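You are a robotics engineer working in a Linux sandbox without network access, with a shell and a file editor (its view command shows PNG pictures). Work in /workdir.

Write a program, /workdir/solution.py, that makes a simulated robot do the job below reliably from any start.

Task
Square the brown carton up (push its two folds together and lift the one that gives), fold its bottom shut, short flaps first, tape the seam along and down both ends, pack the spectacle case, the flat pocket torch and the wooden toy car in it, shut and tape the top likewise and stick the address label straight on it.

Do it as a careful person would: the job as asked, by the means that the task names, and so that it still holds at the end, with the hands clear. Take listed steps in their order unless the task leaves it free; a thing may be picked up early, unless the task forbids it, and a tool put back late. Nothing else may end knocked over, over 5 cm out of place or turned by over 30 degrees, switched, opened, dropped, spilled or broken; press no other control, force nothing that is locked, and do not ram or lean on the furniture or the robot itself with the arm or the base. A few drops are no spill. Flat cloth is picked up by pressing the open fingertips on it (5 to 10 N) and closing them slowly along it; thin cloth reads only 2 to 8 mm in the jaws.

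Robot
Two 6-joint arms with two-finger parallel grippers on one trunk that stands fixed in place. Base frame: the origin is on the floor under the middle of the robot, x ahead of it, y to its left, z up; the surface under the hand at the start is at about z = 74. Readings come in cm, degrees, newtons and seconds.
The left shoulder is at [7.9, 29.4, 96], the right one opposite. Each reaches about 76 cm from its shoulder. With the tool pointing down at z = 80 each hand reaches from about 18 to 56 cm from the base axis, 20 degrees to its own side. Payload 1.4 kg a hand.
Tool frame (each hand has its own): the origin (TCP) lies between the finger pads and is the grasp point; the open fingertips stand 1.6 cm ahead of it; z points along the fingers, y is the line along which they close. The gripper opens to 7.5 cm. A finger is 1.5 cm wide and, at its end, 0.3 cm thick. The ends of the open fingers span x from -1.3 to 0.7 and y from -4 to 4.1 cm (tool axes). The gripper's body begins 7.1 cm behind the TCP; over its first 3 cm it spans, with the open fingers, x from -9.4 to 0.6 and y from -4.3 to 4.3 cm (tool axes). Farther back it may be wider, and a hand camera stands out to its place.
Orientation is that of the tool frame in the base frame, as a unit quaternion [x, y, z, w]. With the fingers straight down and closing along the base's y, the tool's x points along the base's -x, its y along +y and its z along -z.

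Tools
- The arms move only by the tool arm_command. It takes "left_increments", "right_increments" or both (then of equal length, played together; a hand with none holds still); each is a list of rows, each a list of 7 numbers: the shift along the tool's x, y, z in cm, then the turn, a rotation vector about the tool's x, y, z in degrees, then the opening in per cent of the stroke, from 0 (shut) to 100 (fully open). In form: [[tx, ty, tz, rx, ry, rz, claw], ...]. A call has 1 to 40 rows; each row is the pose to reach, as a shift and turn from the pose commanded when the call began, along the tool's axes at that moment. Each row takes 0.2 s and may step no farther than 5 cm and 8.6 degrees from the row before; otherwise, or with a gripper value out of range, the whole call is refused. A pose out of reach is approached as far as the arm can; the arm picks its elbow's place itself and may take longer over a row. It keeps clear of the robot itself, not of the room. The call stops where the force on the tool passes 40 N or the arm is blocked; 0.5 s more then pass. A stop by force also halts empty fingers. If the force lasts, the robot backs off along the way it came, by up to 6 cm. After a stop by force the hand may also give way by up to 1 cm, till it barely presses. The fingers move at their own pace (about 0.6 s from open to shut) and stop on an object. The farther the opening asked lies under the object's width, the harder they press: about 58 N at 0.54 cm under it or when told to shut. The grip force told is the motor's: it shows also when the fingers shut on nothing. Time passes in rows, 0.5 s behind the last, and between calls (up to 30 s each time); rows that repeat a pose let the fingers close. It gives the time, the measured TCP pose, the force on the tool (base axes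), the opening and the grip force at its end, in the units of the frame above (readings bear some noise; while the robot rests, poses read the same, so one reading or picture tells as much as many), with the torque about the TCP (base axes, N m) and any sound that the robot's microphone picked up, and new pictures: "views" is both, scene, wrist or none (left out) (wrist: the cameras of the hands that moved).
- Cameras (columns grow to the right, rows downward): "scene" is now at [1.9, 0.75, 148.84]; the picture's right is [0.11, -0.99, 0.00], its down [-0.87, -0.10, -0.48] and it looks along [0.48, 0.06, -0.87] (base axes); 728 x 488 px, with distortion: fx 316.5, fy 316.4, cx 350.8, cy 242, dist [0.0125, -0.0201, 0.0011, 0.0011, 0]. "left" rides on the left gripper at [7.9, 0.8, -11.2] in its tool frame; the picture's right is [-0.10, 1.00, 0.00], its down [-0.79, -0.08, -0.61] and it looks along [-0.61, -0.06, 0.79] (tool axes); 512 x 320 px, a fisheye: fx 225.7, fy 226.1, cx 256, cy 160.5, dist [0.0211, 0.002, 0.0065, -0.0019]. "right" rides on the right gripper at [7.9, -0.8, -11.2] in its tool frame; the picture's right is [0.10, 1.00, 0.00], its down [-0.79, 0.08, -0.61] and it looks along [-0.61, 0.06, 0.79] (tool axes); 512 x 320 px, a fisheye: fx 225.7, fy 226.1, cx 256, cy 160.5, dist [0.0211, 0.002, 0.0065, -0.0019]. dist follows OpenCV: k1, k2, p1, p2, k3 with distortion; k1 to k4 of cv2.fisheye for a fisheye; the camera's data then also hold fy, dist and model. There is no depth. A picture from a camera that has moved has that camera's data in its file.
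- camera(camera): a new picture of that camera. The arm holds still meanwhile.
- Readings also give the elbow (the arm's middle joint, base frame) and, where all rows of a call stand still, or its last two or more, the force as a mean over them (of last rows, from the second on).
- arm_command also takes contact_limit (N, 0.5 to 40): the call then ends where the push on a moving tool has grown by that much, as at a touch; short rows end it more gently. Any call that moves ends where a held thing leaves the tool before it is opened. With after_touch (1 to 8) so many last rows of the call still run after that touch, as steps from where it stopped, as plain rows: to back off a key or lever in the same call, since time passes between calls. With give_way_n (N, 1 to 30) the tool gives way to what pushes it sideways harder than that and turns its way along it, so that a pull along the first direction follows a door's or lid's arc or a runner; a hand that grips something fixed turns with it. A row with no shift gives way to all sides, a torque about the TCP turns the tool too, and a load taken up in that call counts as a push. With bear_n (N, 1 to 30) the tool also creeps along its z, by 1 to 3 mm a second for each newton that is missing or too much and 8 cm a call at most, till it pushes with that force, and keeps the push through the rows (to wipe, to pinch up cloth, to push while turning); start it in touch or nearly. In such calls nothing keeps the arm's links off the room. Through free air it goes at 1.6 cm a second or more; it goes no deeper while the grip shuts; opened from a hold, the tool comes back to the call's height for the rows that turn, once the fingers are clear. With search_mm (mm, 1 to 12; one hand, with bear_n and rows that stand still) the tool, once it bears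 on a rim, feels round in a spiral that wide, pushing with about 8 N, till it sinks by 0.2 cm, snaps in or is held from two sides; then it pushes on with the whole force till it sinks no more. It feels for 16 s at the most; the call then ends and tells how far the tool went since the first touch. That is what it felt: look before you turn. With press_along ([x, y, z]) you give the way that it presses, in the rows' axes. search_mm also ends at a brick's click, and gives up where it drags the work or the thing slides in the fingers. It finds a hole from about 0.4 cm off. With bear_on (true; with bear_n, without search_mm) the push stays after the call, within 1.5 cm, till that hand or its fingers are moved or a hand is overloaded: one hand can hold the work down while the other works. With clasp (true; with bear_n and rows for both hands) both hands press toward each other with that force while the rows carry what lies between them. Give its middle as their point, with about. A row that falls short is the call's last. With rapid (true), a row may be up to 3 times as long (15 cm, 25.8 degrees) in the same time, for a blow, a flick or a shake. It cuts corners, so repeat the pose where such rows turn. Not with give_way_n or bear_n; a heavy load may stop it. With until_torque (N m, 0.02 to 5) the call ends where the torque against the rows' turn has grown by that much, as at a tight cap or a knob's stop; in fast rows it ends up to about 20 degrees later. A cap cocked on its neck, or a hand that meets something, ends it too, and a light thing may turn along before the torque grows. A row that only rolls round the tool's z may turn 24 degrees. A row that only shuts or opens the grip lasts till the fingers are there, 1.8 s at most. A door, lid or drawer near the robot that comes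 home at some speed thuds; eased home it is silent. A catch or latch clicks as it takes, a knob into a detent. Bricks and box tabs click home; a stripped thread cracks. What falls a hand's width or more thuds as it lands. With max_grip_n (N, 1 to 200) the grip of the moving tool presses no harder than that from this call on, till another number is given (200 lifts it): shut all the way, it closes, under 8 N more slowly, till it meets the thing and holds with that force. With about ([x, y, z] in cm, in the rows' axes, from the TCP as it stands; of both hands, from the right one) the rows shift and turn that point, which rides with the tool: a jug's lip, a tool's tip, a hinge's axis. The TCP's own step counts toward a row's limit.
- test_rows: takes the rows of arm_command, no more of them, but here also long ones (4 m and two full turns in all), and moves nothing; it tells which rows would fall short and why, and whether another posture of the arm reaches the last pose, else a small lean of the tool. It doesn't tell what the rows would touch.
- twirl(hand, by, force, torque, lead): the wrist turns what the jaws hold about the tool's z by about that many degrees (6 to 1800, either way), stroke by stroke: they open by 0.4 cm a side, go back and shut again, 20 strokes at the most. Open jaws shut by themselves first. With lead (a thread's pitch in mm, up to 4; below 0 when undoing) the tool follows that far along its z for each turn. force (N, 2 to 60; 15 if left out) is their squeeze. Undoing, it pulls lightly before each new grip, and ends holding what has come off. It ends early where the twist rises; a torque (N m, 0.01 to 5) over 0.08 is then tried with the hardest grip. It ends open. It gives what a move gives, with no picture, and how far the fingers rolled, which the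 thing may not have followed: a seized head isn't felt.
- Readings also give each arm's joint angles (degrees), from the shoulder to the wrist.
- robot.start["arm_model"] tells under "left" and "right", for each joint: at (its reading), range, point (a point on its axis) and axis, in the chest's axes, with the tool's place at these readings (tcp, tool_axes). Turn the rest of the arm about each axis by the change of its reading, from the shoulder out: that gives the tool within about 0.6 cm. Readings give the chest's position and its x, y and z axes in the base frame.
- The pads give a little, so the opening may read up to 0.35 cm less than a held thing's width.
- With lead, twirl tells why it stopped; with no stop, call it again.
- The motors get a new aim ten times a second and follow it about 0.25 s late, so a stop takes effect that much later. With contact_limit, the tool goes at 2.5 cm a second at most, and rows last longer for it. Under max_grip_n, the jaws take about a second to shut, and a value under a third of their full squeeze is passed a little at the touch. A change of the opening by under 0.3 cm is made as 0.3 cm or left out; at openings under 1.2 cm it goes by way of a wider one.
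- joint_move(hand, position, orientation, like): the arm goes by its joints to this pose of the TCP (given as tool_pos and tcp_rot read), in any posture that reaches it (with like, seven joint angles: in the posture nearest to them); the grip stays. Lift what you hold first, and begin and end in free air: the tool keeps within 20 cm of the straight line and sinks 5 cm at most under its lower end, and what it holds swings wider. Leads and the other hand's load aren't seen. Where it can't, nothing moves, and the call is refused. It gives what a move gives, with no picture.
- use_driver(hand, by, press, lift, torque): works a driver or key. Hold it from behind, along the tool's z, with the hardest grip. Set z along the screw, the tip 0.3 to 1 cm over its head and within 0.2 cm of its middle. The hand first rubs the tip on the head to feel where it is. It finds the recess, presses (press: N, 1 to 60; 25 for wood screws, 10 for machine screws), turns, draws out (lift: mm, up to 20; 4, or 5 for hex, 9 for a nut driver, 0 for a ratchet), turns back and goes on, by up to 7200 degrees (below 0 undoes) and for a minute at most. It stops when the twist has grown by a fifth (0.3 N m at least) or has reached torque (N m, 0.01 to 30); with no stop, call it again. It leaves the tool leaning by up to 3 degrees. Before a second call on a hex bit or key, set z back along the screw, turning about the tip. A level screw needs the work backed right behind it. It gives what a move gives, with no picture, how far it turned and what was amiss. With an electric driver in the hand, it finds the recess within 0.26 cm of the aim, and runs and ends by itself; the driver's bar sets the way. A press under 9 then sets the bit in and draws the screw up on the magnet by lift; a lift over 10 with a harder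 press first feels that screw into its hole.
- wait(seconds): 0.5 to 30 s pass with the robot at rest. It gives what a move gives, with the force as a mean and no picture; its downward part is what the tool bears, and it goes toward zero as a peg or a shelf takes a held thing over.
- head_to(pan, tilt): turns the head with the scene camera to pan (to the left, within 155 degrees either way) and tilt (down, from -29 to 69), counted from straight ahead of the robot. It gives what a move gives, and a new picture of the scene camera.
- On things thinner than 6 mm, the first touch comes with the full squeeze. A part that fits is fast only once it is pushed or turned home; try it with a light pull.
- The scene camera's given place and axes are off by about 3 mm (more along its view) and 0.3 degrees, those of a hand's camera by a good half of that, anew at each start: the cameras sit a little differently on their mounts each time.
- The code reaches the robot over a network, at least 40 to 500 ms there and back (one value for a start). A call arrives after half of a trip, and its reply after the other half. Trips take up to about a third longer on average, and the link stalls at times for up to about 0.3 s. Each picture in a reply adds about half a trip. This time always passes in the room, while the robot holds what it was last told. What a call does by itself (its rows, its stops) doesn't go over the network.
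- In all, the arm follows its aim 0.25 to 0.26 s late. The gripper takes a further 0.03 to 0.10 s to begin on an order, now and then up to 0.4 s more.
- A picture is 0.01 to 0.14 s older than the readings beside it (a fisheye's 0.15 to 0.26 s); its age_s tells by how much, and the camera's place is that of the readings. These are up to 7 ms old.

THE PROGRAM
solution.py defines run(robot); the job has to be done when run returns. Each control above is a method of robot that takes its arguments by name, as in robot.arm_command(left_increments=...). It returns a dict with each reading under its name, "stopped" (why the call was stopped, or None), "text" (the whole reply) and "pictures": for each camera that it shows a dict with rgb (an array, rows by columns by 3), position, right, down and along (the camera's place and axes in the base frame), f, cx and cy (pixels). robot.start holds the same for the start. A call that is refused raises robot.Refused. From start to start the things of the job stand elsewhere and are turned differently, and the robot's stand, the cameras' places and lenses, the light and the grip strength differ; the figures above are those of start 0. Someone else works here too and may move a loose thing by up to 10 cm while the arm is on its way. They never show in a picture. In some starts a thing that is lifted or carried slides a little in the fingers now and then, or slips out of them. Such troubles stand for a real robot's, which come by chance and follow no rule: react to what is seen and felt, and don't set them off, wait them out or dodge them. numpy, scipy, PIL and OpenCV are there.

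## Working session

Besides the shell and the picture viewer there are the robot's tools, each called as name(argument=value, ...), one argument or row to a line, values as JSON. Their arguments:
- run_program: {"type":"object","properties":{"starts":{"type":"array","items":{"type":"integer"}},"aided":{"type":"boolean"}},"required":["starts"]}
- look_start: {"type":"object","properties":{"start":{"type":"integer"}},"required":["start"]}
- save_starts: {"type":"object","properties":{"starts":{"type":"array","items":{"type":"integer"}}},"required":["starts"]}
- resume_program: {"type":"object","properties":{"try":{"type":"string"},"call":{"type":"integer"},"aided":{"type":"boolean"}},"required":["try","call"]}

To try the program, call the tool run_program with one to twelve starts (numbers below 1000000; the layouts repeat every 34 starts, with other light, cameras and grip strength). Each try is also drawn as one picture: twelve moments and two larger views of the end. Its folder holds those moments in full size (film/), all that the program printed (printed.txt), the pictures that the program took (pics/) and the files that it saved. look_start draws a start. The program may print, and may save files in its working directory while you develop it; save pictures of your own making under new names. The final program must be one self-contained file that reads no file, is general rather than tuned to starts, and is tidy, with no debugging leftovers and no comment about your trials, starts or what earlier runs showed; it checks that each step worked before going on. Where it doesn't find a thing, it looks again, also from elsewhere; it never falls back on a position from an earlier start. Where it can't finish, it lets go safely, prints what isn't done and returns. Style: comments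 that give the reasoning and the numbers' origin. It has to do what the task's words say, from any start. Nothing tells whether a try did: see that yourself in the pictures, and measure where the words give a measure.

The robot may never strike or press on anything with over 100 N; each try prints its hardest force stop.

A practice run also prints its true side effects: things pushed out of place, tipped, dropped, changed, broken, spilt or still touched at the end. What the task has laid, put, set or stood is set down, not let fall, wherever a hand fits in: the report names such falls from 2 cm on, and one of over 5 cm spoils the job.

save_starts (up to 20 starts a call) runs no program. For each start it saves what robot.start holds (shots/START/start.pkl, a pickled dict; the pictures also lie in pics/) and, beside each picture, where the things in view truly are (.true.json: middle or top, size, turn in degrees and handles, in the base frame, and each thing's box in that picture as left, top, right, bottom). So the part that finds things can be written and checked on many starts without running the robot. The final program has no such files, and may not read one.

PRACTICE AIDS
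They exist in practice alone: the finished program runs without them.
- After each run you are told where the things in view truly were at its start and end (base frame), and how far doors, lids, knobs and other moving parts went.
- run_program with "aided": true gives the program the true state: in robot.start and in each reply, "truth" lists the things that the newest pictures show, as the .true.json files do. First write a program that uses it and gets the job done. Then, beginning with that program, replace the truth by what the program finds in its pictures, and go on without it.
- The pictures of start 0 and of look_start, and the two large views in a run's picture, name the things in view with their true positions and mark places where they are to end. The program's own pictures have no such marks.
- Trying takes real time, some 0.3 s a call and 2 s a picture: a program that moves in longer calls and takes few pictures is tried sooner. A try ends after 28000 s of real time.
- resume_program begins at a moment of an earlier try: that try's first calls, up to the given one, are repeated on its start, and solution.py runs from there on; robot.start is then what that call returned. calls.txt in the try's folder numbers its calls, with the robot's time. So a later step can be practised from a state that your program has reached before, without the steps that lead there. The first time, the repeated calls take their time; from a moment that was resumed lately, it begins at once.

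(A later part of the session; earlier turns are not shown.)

```bash
cd /workdir && ls && wc -l src/*.py
```

```text
__pycache__
build
last
pics
py
runs
shots
show
solution.py
src
start0
tools
view
   278 src/arms.py
    38 src/base0.py
   120 src/dbg.py
   135 src/dev.py
    22 src/e1.py
    39 src/e10.py
    50 src/e11.py
    48 src/e12.py
    58 src/e13.py
    36 src/e14.py
    45 src/e15.py
    53 src/e16.py
    57 src/e17.py
    50 src/e18.py
    47 src/e19.py
    12 src/e2.py
    54 src/e20.py
    38 src/e21.py
    47 src/e22.py
    64 src/e23.py
    59 src/e24.py
    49 src/e25.py
    40 src/e26.py
    29 src/e3.py
     4 src/e30.py
     8 src/e31.py
     5 src/e32.py
     5 src/e33.py
     6 src/e34.py
    25 src/e35.py
    20 src/e4.py
     6 src/e40.py
     9 src/e41.py
    26 src/e5.py
    29 src/e6.py
    17 src/e7.py
    21 src/e8.py
    30 src/e9.py
   233 src/geo.py
   164 src/model.py
   240 src/see.py
   131 src/steps1.py
   227 src/steps2.py
   298 src/steps3.py
   322 src/steps4.py
   170 src/steps5.py
    34 src/x.py
  3498 total
```

```bash
cd /workdir && cat src/geo.py src/model.py
```

```text
import itertools
import math
from collections import namedtuple
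from functools import lru_cache, partial

import numpy as np
import cv2
from scipy.optimize import minimize
from scipy.spatial.transform import Rotation as Rot

X, Y, Z = np.eye(3)
HANDS = ("left", "right")


def vec(*v):
    return np.array(v, float)


def cos(deg):
    return math.cos(math.radians(deg))


def sin(deg):
    return math.sin(math.radians(deg))


def acos(c):
    return math.degrees(math.acos(max(-1.0, min(1.0, c))))


def unit(v):
    v = np.asarray(v, float)
    return v / math.sqrt(v @ v)


def cross(a, b):
    return vec(a[1] * b[2] - a[2] * b[1], a[2] * b[0] - a[0] * b[2], a[0] * b[1] - a[1] * b[0])


def rot(axis, deg):
    """Rotation matrix about an axis."""
    (x, y, z), c, s = unit(axis).tolist(), cos(deg), sin(deg)
    t = 1 - c
    return np.array([[c + x * x * t, x * y * t - z * s, x * z * t + y * s],
                     [x * y * t + z * s, c + y * y * t, y * z * t - x * s],
                     [x * z * t - y * s, y * z * t + x * s, c + z * z * t]])


def rotvec(R):
    return Rot.from_matrix(R).as_rotvec(degrees=True)


def from_rotvec(v):
    return Rot.from_rotvec(np.array(v, float), degrees=True).as_matrix()


def frame(z, y=None, x=None):
    """Axes (as columns) from the z axis and a hint for y or x."""
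    z = unit(z)
    if y is not None:
        y = unit(y - z * np.dot(y, z))
        return np.column_stack([cross(y, z), y, z])
    x = unit(x - z * np.dot(x, z))
    return np.column_stack([x, cross(z, x), z])


def heading(deg):
    return vec(cos(deg), sin(deg), 0)


def bearing(v):
    return math.degrees(math.atan2(v[1], v[0]))


def wrap(deg, period=360):
    return (deg + period / 2) % period - period / 2


def pose(p, R=np.eye(3)):
    T = np.eye(4)
    T[:3, :3], T[:3, 3] = R, p
    return T


def inv(T):
    return pose(-T[:3, :3].T @ T[:3, 3], T[:3, :3].T)


def apply(T, pts):
    return np.asarray(pts, float) @ T[:3, :3].T + T[:3, 3]


def shifted(T, d):
    return pose(T[:3, 3] + d, T[:3, :3])


def turned(T, axis, deg, about):
    """The pose T after a turn about an axis through a point."""
    R = rot(axis, deg)
    return pose(about + R @ (T[:3, 3] - about), R @ T[:3, :3])


def gap(A, B):
    """Distance (cm) and angle (degrees) between two poses."""
    return np.linalg.norm(A[:3, 3] - B[:3, 3]), acos((np.sum(A[:3, :3] * B[:3, :3]) - 1) / 2)


def blend(A, B, t):
    turn = from_rotvec(rotvec(A[:3, :3].T @ B[:3, :3]) * t)
    return pose(A[:3, 3] * (1 - t) + B[:3, 3] * t, A[:3, :3] @ turn)


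DOWN = frame(-Z, y=Y)

# ---------------------------------------------------------------- kinematics
# Link lengths from arm_model. The angles here are the same for both arms: yaw, shoulder,
# elbow, wrist pitch, wrist yaw, roll; all zero is upper arm upright and tool straight ahead.
BASE = {"left": vec(6, 30, 96), "right": vec(6, -30, 96)}
UPPER, FORE, WRIST, TOOL = vec(0, 0, 26.4), vec(24.5, 0, 6), vec(7.4, 0, 0), vec(16.63, 0, -4.4)
TOOL_AXES = frame(X, y=Y)
Q_LO, Q_HI = vec(-148, -88, -88, -88, -88, -118), vec(148, 118, 85, 88, 88, 118)


def angles_of(hand, reading):
    a, side = reading, (1 if hand == "right" else -1)
    return vec(side * a[0], a[1], a[3] - 90, a[4], -side * (a[5] - 90), side * a[6])


def chain(hand, q):
    """Tool pose and the places of shoulder, elbow, wrist pitch and wrist yaw joints."""
    R = rot(Z, q[0])
    pts = [BASE[hand] + R @ vec(2, 0, 0)]
    for a, link in zip(q[1:4], (UPPER, FORE, WRIST)):
        R = R @ rot(Y, a)
        pts.append(pts[-1] + R @ link)
    R = R @ rot(Z, q[4]) @ rot(X, q[5])
    return pose(pts[-1] + R @ TOOL, R @ TOOL_AXES), np.array(pts)


def solve(hand, T):
    """Joint angles (elbow up) for a tool pose, and the room in degrees to the nearest limit."""
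    R = T[:3, :3] @ TOOL_AXES.T
    w = T[:3, 3] - R @ TOOL - BASE[hand]
    yaw = bearing(w)
    M = rot(Z, -yaw) @ R
    pitch, swing, roll = bearing((M[0, 0], -M[2, 0])), 90 - acos(M[1, 0]), bearing((M[1, 1], -M[1, 2]))
    r = math.hypot(w[0], w[1]) - 2 - WRIST[0] * cos(pitch)
    h = w[2] + WRIST[0] * sin(pitch)
    a, b, d = UPPER[2], math.hypot(*FORE), math.hypot(r, h)
    shoulder = bearing((h, r)) - acos((d * d + a * a - b * b) / (2 * a * d))
    elbow = acos((d * d - a * a - b * b) / (2 * a * b)) - bearing((FORE[2], FORE[0]))
    q = vec(yaw, shoulder, elbow, wrap(pitch - shoulder - elbow), swing, roll)
    # A nearly straight elbow counts as a limit too: 1 cm of reach is worth 5 degrees.
    return q, min((q - Q_LO).min(), (Q_HI - q).min(), 5 * (a + b - 0.3 - d))


# ---------------------------------------------------------------- cameras
class View:
    """One picture with its camera model."""

    def __init__(self, pic):
        self.rgb = np.ascontiguousarray(pic["rgb"])
        self.T = pose(pic["position"], np.column_stack([pic["right"], pic["down"], pic["along"]]))
        u, _, vt = np.linalg.svd(self.T[:3, :3])
        self.T[:3, :3] = u @ vt
        self.K = np.array([[pic["f"], 0, pic["cx"]], [0, pic.get("fy", pic["f"]), pic["cy"]], [0, 0, 1.0]])
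        self.dist = np.array(pic.get("dist", np.zeros(5)), float)
        self.fisheye = pic.get("model") == "fisheye"

    def project(self, pts):
        c = apply(inv(self.T), pts)
        x, y, z = c[..., 0], c[..., 1], c[..., 2]
        k = self.dist
        if self.fisheye:
            r = np.hypot(x, y) + 1e-9
            t = np.arctan2(r, z)
            s = t * (1 + k[0] * t**2 + k[1] * t**4 + k[2] * t**6 + k[3] * t**8) / r
            u, v = x * s, y * s
        else:
            z = np.maximum(z, 1e-3)
            x, y = np.clip(x / z, -1.6, 1.6), np.clip(y / z, -1.6, 1.6)
            r2 = x * x + y * y
            s = 1 + k[0] * r2 + k[1] * r2**2 + k[4] * r2**3
            u = x * s + 2 * k[2] * x * y + k[3] * (r2 + 2 * x * x)
            v = y * s + k[2] * (r2 + 2 * y * y) + 2 * k[3] * x * y
        return np.stack([u * self.K[0, 0] + self.K[0, 2], v * self.K[1, 1] + self.K[1, 2]], -1)

    def rays(self, px):
        px = np.asarray(px, float).reshape(-1, 1, 2)
        if self.fisheye:
            n = (px[:, 0] - self.K[:2, 2]) / np.diag(self.K)[:2]
            s = np.linalg.norm(n, axis=1) + 1e-9
            t, k = s.copy(), self.dist
            for _ in range(6):
                t = s / (1 + k[0] * t**2 + k[1] * t**4 + k[2] * t**6 + k[3] * t**8)
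            d = np.column_stack([n * (np.sin(t) / s)[:, None], np.cos(t)])
        else:
            n = cv2.undistortPoints(px, self.K, self.dist)[:, 0]
            d = np.column_stack([n, np.ones(len(n))])
            d /= np.linalg.norm(d, axis=1)[:, None]
        return d @ self.T[:3, :3].T

    def on_plane(self, px, point, normal=Z):
        d, o = self.rays(px), self.T[:3, 3]
        return o + d * (np.dot(point - o, normal) / (d @ normal))[:, None]

    def warp(self, origin, du, dv, size, image=None):
        """Square-on picture of a plane: pixel (i, j) shows origin + i * du + j * dv."""
        i, j = np.meshgrid(np.arange(size[0]), np.arange(size[1]))
        px = self.project(origin + i[..., None] * du + j[..., None] * dv).astype(np.float32)
        return cv2.remap(self.rgb if image is None else image, px[..., 0], px[..., 1], cv2.INTER_LINEAR)


def jacobian(hand, q):
    """Rows: TCP shift (cm) and turn (rad) for a radian of each joint."""
    T, pts = chain(hand, q)
    R = rot(Z, q[0])
    side = R @ Y
    axes = [Z, side, side, side, R @ rot(Y, q[1] + q[2] + q[3]) @ Z, T[:3, 2]]
    points = [BASE[hand], *pts, pts[3]]
    return np.array([[*cross(a, T[:3, 3] - p), *a] for a, p in zip(axes, points)]).T


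# Stiffness of the joints (N m / rad), fitted to the lag and the force read while pressing.
STIFFNESS = vec(300, 280, 200, 15, 14, 10.3)


def loaded(hand, T, *pushes):
    """The command under which the soft arm stands at T while it exerts each (force, point)."""
    q = solve(hand, T)[0]
    J = jacobian(hand, q)
    torque = sum(J[:3].T @ force + J[3:].T @ cross(at - T[:3, 3], force) for force, at in pushes) / 100
    return chain(hand, q + np.degrees(torque / STIFFNESS))[0]


# ---------------------------------------------------------------- shapes
TABLE = 74.0
TIP = vec(-0.3, 0, 1.6)  # middle of the finger ends in the tool frame


class Block:
    """A box in the room: the pose of its middle and its half sizes."""

    def __init__(self, T, size):
        self.T, self.half = T, np.asarray(size, float) / 2

    def distance(self, pts):
        d = np.abs((pts - self.T[:3, 3]) @ self.T[:3, :3]) - self.half
        return np.linalg.norm(np.maximum(d, 0), axis=-1) + np.minimum(d.max(-1), 0)

    def balls(self, radius=1.5):
        """Balls that roughly fill the block."""
        radius = min(radius, *self.half)
        rows = [np.linspace(radius - h, h - radius, int(np.ceil(h / 2))) if h > 2 else [0] for h in self.half]
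        middles = apply(self.T, list(itertools.product(*rows)))
        return np.column_stack([middles, np.full(len(middles), radius)])


def filled(blocks):
    return np.vstack([block.balls() for block in blocks])


# The plate that carries the arms and the mast of the head, measured in the scene picture.
TRUNK = [Block(pose([3.5, 0, 87]), (22, 86, 5)), Block(pose([-3, 0, 120]), (8, 8, 62))]

# Balls (x, y, z, radius) that cover a finger, with y counted from its pad, and the rest of a hand.
FINGER = np.array([[0.3, 0.15, 1.35, 0.25], [-1, 0.15, 1.35, 0.25], [0.1, 0.5, -1.5, 0.5], [-3.1, 0.5, -1.5, 0.5],
                   [-0.3, 1.0, -4.8, 1.0], [-4.4, 1.0, -4.8, 1.0], [-8.4, 1.0, -5.2, 1.0]])
FINGER_ENDS = [0, 1, 2, 7, 8, 9]
PALM = np.array([[x, y, -8.3, 1.4] for x in (-0.6, -4.4, -8.2) for y in (-3.1, 0, 3.1)]
                + [[-4.4, 0, -12.5, 3.6], [-4.4, 0, -16.6, 4.0], [3, 0, -11.8, 1.0], [8.2, 0, -11.8, 2.4]])


def balls(hand, q, opening=0.0):
    """Balls that cover the hand and the arm, in the base frame."""
    T, joints = chain(hand, q)
    finger = FINGER + vec(0, opening / 2, 0, 0)
    local = np.vstack([finger, finger * vec(1, -1, 1, 1), PALM])
    shoulder, elbow, wrist = joints[:3]
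    motor = joints[3] + 7 * rot(Z, q[0]) @ rot(Y, sum(q[1:4])) @ Z
    arm = [[*motor, 3.3], [*wrist, 4.5], [*elbow, 5.5]] + [[*(elbow + (wrist - elbow) * t), 4.5] for t in (0.25, 0.5, 0.75)]
    arm += [[*(shoulder + (elbow - shoulder) * t), 4.0] for t in (0.5, 0.75)]
    return np.vstack([np.column_stack([apply(T, local[:, :3]), local[:, 3]]), arm])


def room(b, blocks):
    """Least distance between balls and blocks."""
    return min([(k.distance(b[:, :3]) - b[:, 3]).min() for k in blocks], default=99.0)


def apart(a, b):
    """Least distance between two sets of balls."""
    return (np.linalg.norm(a[:, None, :3] - b[None, :, :3], axis=-1) - a[:, None, 3] - b[None, :, 3]).min()


def own_room(hand, b):
    """Distance of the hand and wrist from the trunk and from the arm's own shoulder and upper arm."""
    own = np.vstack([b[-2:], [[*BASE[hand], 6.0]]])
    return min(room(b[:-6], TRUNK), apart(b[:-6], own))


# The carton's inner sizes, the length of its flaps and the card's thickness. The creases of the
# short flaps lie one card lower than those of the long ones, which are to lie on top.
LENGTH, WIDTH, HEIGHT, FLAP, CARD = 22.0, 16.0, 10.1, 8.0, 0.35


class Carton:
    """The carton: x runs along the seam and z toward the end that is worked on.

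    Its sides are counted round z from +x on, so that 0 and 2 are the short ones. The flaps' angles
    are 0 when open and 90 when shut; None stands for an end that is taped or of no interest.
    """

    def __init__(self, T, shear=90, upper=(0, 0, 0, 0), lower=(0, 0, 0, 0)):
        self.T, self.shear, self.upper, self.lower = T, shear, upper, lower
        self.middle, self.seam, self.axis = T[:3, 3], T[:3, 0], T[:3, 2]
        self.across = rot(self.axis, shear) @ self.seam

    def but(self, **changes):
        return Carton(**{**dict(T=self.T, shear=self.shear, upper=self.upper, lower=self.lower), **changes})

    def side(self, k):
        """Middle of a wall's inner face, the way along it, the way out of it, and its length."""
        sign = 1 if k < 2 else -1
        if k % 2:
            p, along, length = self.across * WIDTH / 2, -self.seam, LENGTH
        else:
            p, along, length = self.seam * LENGTH / 2, self.across, WIDTH
        return self.middle + sign * p, sign * along, sign * cross(along, self.axis), length

    def flap(self, k, angle, end=1):
        """Middle of a flap's crease, the way from there to its edge, and the way out of its outer face."""
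        p, _, out, _ = self.side(k)
        up = end * self.axis
        crease = p + up * (HEIGHT / 2 - (0 if k % 2 else 0.4))
        return crease, up * cos(angle) - out * sin(angle), out * cos(angle) + up * sin(angle)

    def hinge(self, k, angle=None):
        """The frame of an upper flap: x runs along its crease, z from there toward its edge."""
        crease, edge, face = self.flap(k, self.upper[k] if angle is None else angle)
        return pose(crease + CARD / 2 * face, frame(edge, x=self.side(k)[1]))

    def folded(self, k, angle):
        return self.but(upper=(*self.upper[:k], angle, *self.upper[k + 1:]))

    def on_flap(self, k, angle, reach, along=0.0, above=0.0):
        """A point on or above the outer face of an upper flap."""
        crease, edge, face = self.flap(k, angle)
        return crease + reach * edge + along * self.side(k)[1] + (CARD + above) * face

    def blocks(self, held=None):
        """The walls and the open flaps, without an upper flap that is held."""
        found = []
        for k in range(4):
            p, along, out, length = self.side(k)
            found.append(Block(pose(p + out * CARD / 2, frame(out, x=along)), (length, HEIGHT, CARD)))
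            for end, angles in ((1, self.upper), (-1, self.lower)):
                if angles is not None and (end, k) != (1, held):
                    crease, edge, face = self.flap(k, angles[k], end)
                    middle = crease + edge * FLAP / 2 + face * CARD / 2
                    found.append(Block(pose(middle, frame(face, x=along)), (length, FLAP, CARD)))
        return found

    def panels(self):
        """The corners of each wall, open flap and shut end."""
        found = []
        for k in range(4):
            p, along, out, length = self.side(k)
            ends = np.outer((-1, 1), along * length / 2)
            found.append(np.vstack([p + out * CARD + ends + e * self.axis * HEIGHT / 2 for e in (1, -1)]))
            for end, angles in ((1, self.upper), (-1, self.lower)):
                if angles is not None:
                    crease, edge, face = self.flap(k, angles[k], end)
                    found.append(np.vstack([crease + face * CARD + ends * 0.97 + r * edge for r in (0, FLAP)]))
        walls = np.vstack(found[::len(found) // 4])
        for end, angles in ((1, self.upper), (-1, self.lower)):
            if angles is None:
                found.append(walls[end * (walls - self.middle) @ self.axis > 0] + end * CARD * self.axis)
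        return found

    def moved(self, shift=0 * Z, yaw=0.0):
        return self.but(T=shifted(turned(self.T, Z, yaw, self.middle), shift))

    def resting(self, above=0.0):
        """The same carton with its lowest point on the table, or so far above it."""
        return self.moved((TABLE + above - np.vstack(self.panels())[:, 2].min()) * Z)

    def hull(self):
        """Solid blocks round the body and round the flaps of each end, for moves through free air."""
        found = [Block(self.T, (LENGTH + 2 * CARD + WIDTH * abs(cos(self.shear)), WIDTH + 2 * CARD, HEIGHT))]
        for end, angles in ((1, self.upper), (-1, self.lower)):
            if angles is not None:
                height = FLAP * max(0.05, max(cos(a) for a in angles))
                wider = 2 * FLAP * max(0, sin(-min(angles)))
                size = (2 * found[0].half[0] + wider, 2 * found[0].half[1] + wider, height)
                found.append(Block(self.T @ pose([0, 0, end * (HEIGHT + height) / 2]), size))
        return found
```

```bash
cd /workdir && cat src/arms.py
```

```text
# ---------------------------------------------------------------- moving
class Failed(Exception):
    """A step did not work and the job cannot go on."""


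class Stopped(Failed):
    """A move ended early: the hand met something, or lost what it held."""


def other(hand):
    return HANDS[hand == "left"]


def tip_at(p, R):
    """The tool pose that has the finger ends at p."""
    return pose(p - R @ TIP, R)


def pointing(p, pitch, azimuth, roll=0):
    """Finger ends at p, pointing down by pitch. With no roll the jaws are level and the camera is below."""
    z = heading(azimuth) * cos(pitch) - Z * sin(pitch)
    return tip_at(p, frame(z, y=heading(azimuth + 90)) @ rot(Z, roll))


def drawn_back(T, by):
    return T @ pose([0, 0, -by])


def steps(A, B, step, turn):
    d, a = gap(A, B)
    return max(1, int(np.ceil(max(d / step, a / turn) - 1e-6)))


ARMS_APART = 1.5  # the robot itself refuses to bring its arms closer than about this
Plan = namedtuple("Plan", "score choice way")


def feasible(plan, what, least=-1.0):
    """The balls round the hand are generous, so a plan may cut into them a little."""
    if plan.score < least:
        raise Failed("found no way to " + what)
    return plan


class Arms:
    """Turns poses in the base frame into rows, and keeps track of what was commanded."""

    def __init__(self, robot):
        self.robot, self.heard = robot, []
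        self.note(robot.start)
        self.aim = {h: self.at(h) for h in HANDS}
        self.opening = {h: self.width(h) for h in HANDS}
        self.load = {h: np.zeros((0, 4)) for h in HANDS}  # balls round a held thing, in the tool frame
        self.blocks = {}
        self.random = np.random.default_rng(0)

    def note(self, reply):
        if "left_tool_pos" in reply:
            self.now = reply
        self.heard += reply.get("text", "").partition("heard:")[2].split("\n")[0].replace(",", " ").split()
        return reply

    def call(self, name, **args):
        return self.note(getattr(self.robot, name)(**args))

    def at(self, hand):
        return pose(self.now[hand + "_tool_pos"], Rot.from_quat(self.now[hand + "_tcp_rot"]).as_matrix())

    def tip(self, hand):
        return apply(self.at(hand), TIP)

    def width(self, hand):
        return self.now[hand + "_grip_width"]

    def force(self, hand):
        return vec(*self.now[hand + "_ft_force"])

    def play(self, paths, **options):
        """One row for each pose."""
        count = max(map(len, paths.values()))
        paths = {h: p + p[-1:] * (count - len(p)) for h, p in paths.items()}
        for i in range(0, count, 40):
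            for h, path in paths.items():
                moves = [inv(self.aim[h]) @ T for T in path[i:i + 40]]
                claw = float(np.clip(self.opening[h] / 0.075, 0, 100))
                options[h + "_increments"] = [[*M[:3, 3].tolist(), *rotvec(M[:3, :3]).tolist(), claw] for M in moves]
            reply = self.call("arm_command", **options)
            for h, path in paths.items():
                short = reply["stopped"] or h + " hand out of reach" in reply["text"]
                self.aim[h] = self.at(h) if short else path[i:i + 40][-1]
            if reply["stopped"]:
                raise Stopped("a move was stopped: %s" % reply["stopped"])

    def glide(self, left=(), right=(), step=2.5, turn=7, hold=0, **options):
        """Straight moves through the given poses, both hands in step."""
        ways = {h: list(w) for h, w in zip(HANDS, (left, right)) if len(w)}
        paths, last = {h: [] for h in ways}, dict(self.aim)
        for i in range(max(map(len, ways.values()))):
            goals = {h: w[min(i, len(w) - 1)] for h, w in ways.items()}
            n = max(steps(last[h], T, step, turn) for h, T in goals.items())
            for h, T in goals.items():
                paths[h] += [blend(last[h], T, (k + 1) / n) for k in range(n)]
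            last = goals
        self.play({h: p + p[-1:] * hold for h, p in paths.items()}, **options)

    def move(self, hand, *way, **options):
        self.glide(**{hand: way}, **options)

    def jaws(self, hand, opening, **options):
        self.opening[hand] = opening
        self.play({hand: [self.aim[hand]] * 3}, **options)

    def ahead(self, hand, T):
        """The command that brings the hand to T if it lags as it does now."""
        return T @ inv(self.at(hand)) @ self.aim[hand]

    def settle(self, goals, within=0.25, axes=(1, 1, 1), turn=False):
        """Makes up for the soft joints' lag till the readings are at the goals. Gives the lag by hand."""
        if turn:
            self.glide(**{h: [self.ahead(h, T)] for h, T in goals.items()})
        for _ in range(2):
            errors = {h: (T[:3, 3] - self.at(h)[:3, 3]) * axes for h, T in goals.items()}
            if max(np.linalg.norm(e) for e in errors.values()) < within:
                break
            self.glide(**{h: [shifted(self.aim[h], np.clip(e, -1.5, 1.5))] for h, e in errors.items()})
        return {h: self.aim[h][:3, 3] - T[:3, 3] for h, T in goals.items()}

    def feel(self, hands, way, force=5.0, step=0.3, farthest=3.0):
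        """Edges the hands on till each meets something. Gives where their finger ends then read.

        The hands must have come that way already, so that the joints' friction is in the first reading. Steps are
        short since an upright hand is as stiff as 30 N a centimetre.
        """
        before = {h: self.force(h) @ way for h in hands}
        going = list(hands)
        for _ in range(int(farthest / step)):
            self.glide(**{h: [shifted(self.aim[h], step * way)] for h in going})
            going = [h for h in going if before[h] - self.force(h) @ way < force]
            if not going:
                break
        return {h: self.tip(h) for h in hands}

    def body(self, hand):
        """Balls round an arm where it is now."""
        return self.shape(hand, solve(hand, self.at(hand))[0])

    def shape(self, hand, q, opening=None):
        """Balls round an arm and what it holds."""
        b = balls(hand, q, self.opening[hand] if opening is None else opening)
        load = self.load[hand]
        if len(load):
            b = np.vstack([np.column_stack([apply(chain(hand, q)[0], load[:, :3]), load[:, 3]]), b])
        return b

    def shapes(self, hand, way, opening=None):
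        return [self.shape(hand, solve(hand, T)[0], w) for T, w in zip(way, np.broadcast_to(opening, len(way)))]

    def clearance(self, hand, q, mate=None, skip=()):
        b = self.shape(hand, q)
        blocks = [k for name, ks in self.blocks.items() if name not in skip for k in ks]
        free = min(room(b, blocks), (b[:, 2] - b[:, 3]).min() - TABLE, own_room(hand, b))
        return free if mate is None else min(free, apart(b, mate) - ARMS_APART)

    def route(self, hand, goal):
        """Joint angles along a free way to a pose: straight if possible, else by two random trees."""
        mate = self.body(other(hand))
        ends = [np.clip(solve(hand, T)[0], Q_LO + 0.5, Q_HI - 0.5) for T in (self.aim[hand], goal)]
        tight = [self.clearance(hand, q, mate) for q in ends]
        places = [chain(hand, q)[0][:3, 3] for q in ends]

        def free(q):
            # 3 cm of room are kept, less close to an end that has less itself.
            p = chain(hand, q)[0][:3, 3]
            need = min([3.0] + [c - 0.3 + 0.15 * np.linalg.norm(p - e) for c, e in zip(tight, places)])
            return self.clearance(hand, q, mate) > need

        def joined(a, b):
            n = int(np.abs((b - a) * vec(1, 1, 0.8, 0.5, 0.5, 0.4)).max() / 2) + 1
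            return all(free(a + (b - a) * k / n) for k in sorted(range(1, n + 1), key=lambda k: -(k & -k)))

        if joined(*ends):
            return ends
        trees = [[(q, None)] for q in ends]
        lo = np.maximum(np.minimum(*ends) - 50, vec(-100, -60, -70, -80, -75, -112))
        hi = np.minimum(np.maximum(*ends) + 50, vec(100, 80, 80, 84, 75, 112))
        for k in range(3000):
            mine, theirs = trees[k % 2], trees[1 - k % 2]
            target = self.random.uniform(lo, hi)
            near = min(mine, key=lambda node: np.linalg.norm(node[0] - target))
            q = near[0] + (target - near[0]) * min(1, 35 / np.linalg.norm(target - near[0]))
            if not joined(near[0], q):
                continue
            mine.append((q, near))
            meet = min(theirs, key=lambda node: np.linalg.norm(node[0] - q))
            if joined(q, meet[0]):
                halves = [[], []]
                for half, node in zip(halves, (mine[-1], meet) if k % 2 == 0 else (meet, mine[-1])):
                    while node:
                        half.append(node[0])
                        node = node[1]
                way = halves[0][::-1] + halves[1]
                for _ in range(40):
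                    i, j = sorted(self.random.choice(len(way) - 1, 2))
                    a, b = (way[n] + (way[n + 1] - way[n]) * self.random.uniform() for n in (i, j))
                    if i < j and joined(a, b):
                        way[i + 1:j + 1] = [a, b]
                return way
        raise Failed("found no free way for the %s arm" % hand)

    def travel(self, hand, goal, step=4.0, turn=8.0, **options):
        """A move through free air, round whatever is known to stand there."""
        way = self.route(hand, goal)
        fine = [chain(hand, a + (b - a) * t)[0] for a, b in zip(way, way[1:])
                for t in np.linspace(0, 1, int(np.abs(b - a).max() * 1.5) + 2)[1:]][:-1] + [goal]
        path, last = [], self.aim[hand]
        for T, after in zip(fine, fine[1:] + [None]):
            if after is None or steps(last, after, step, turn) > 1:
                n = steps(last, T, step, turn)
                path += [blend(last, T, (k + 1) / n) for k in range(n)]
                last = T
        self.play({hand: path}, **options)

    def rate(self, hand, way, opening=None, skip=(), work=None, mates=None, floor=-99.0):
        """The least room along a way, in cm; 5 degrees to a joint's limit count as 1 cm.

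        For each pose, opening may give the jaws' width, work the blocks that the finger ends work on,
        and mates the other arm's balls.
        """
        blocks = [k for name, ks in self.blocks.items() if name not in skip for k in ks]
        worst, solved, held = 99.0, [], len(self.load[hand])
        for T in way:
            q, margin = solve(hand, T)
            worst = min(worst, margin / 5)
            if worst <= floor:
                return worst
            solved.append(q)
        for i, (q, width) in enumerate(zip(solved, np.broadcast_to(opening, len(way)))):
            b = self.shape(hand, q, width)
            # The finger ends are meant to touch; what lies behind them may come close, if it must.
            rest = np.delete(b[held:], FINGER_ENDS, 0)
            near = min(room(rest, work[i] if work else ()), (rest[:, 2] - rest[:, 3]).min() - TABLE)
            worst = min(worst, room(b, blocks), own_room(hand, b), 2.5 * near)
            if mates:
                worst = min(worst, apart(b, mates[i]) - ARMS_APART)
            if worst <= floor:
                break
        return worst

    def choose(self, hand, make, choices, cost=None, enough=3.0, **rating):
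        """Of the ways that make() gives for the choices (if any), the one with the most room, less its cost."""
        best = Plan(-99.0, None, None)
        priced = [(cost(*choice) if cost else 0, choice) for choice in itertools.product(*choices)]
        for price, choice in sorted(priced, key=lambda entry: entry[0]):
            way = make(*choice) if enough - price > best.score else None
            if way:
                score = min(enough, self.rate(hand, way, floor=best.score + price, **rating)) - price
                if score > best.score:
                    best = Plan(score, choice, way)
        return best

    def choose_both(self, make, choices, **options):
        """Ways that the two hands can go at the same time; choices and ways are given by hand."""
        alone = {h: self.choose(h, partial(make, h), choices, **options) for h in HANDS}
        best = Plan(-99.0, None, None)
        if min(plan.score for plan in alone.values()) <= best.score:
            return best
        for first in HANDS:
            score, choice, way = alone[first]
            second = other(first)
            mates = self.shapes(first, way, options.get("opening"))
            mate = self.choose(second, partial(make, second), choices, mates=mates, **options)
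            if min(score, mate.score) > best.score:
                best = Plan(min(score, mate.score), {first: choice, second: mate.choice}, {first: way, second: mate.way})
            if best.score >= min(plan.score for plan in alone.values()):
                break
        return best
```

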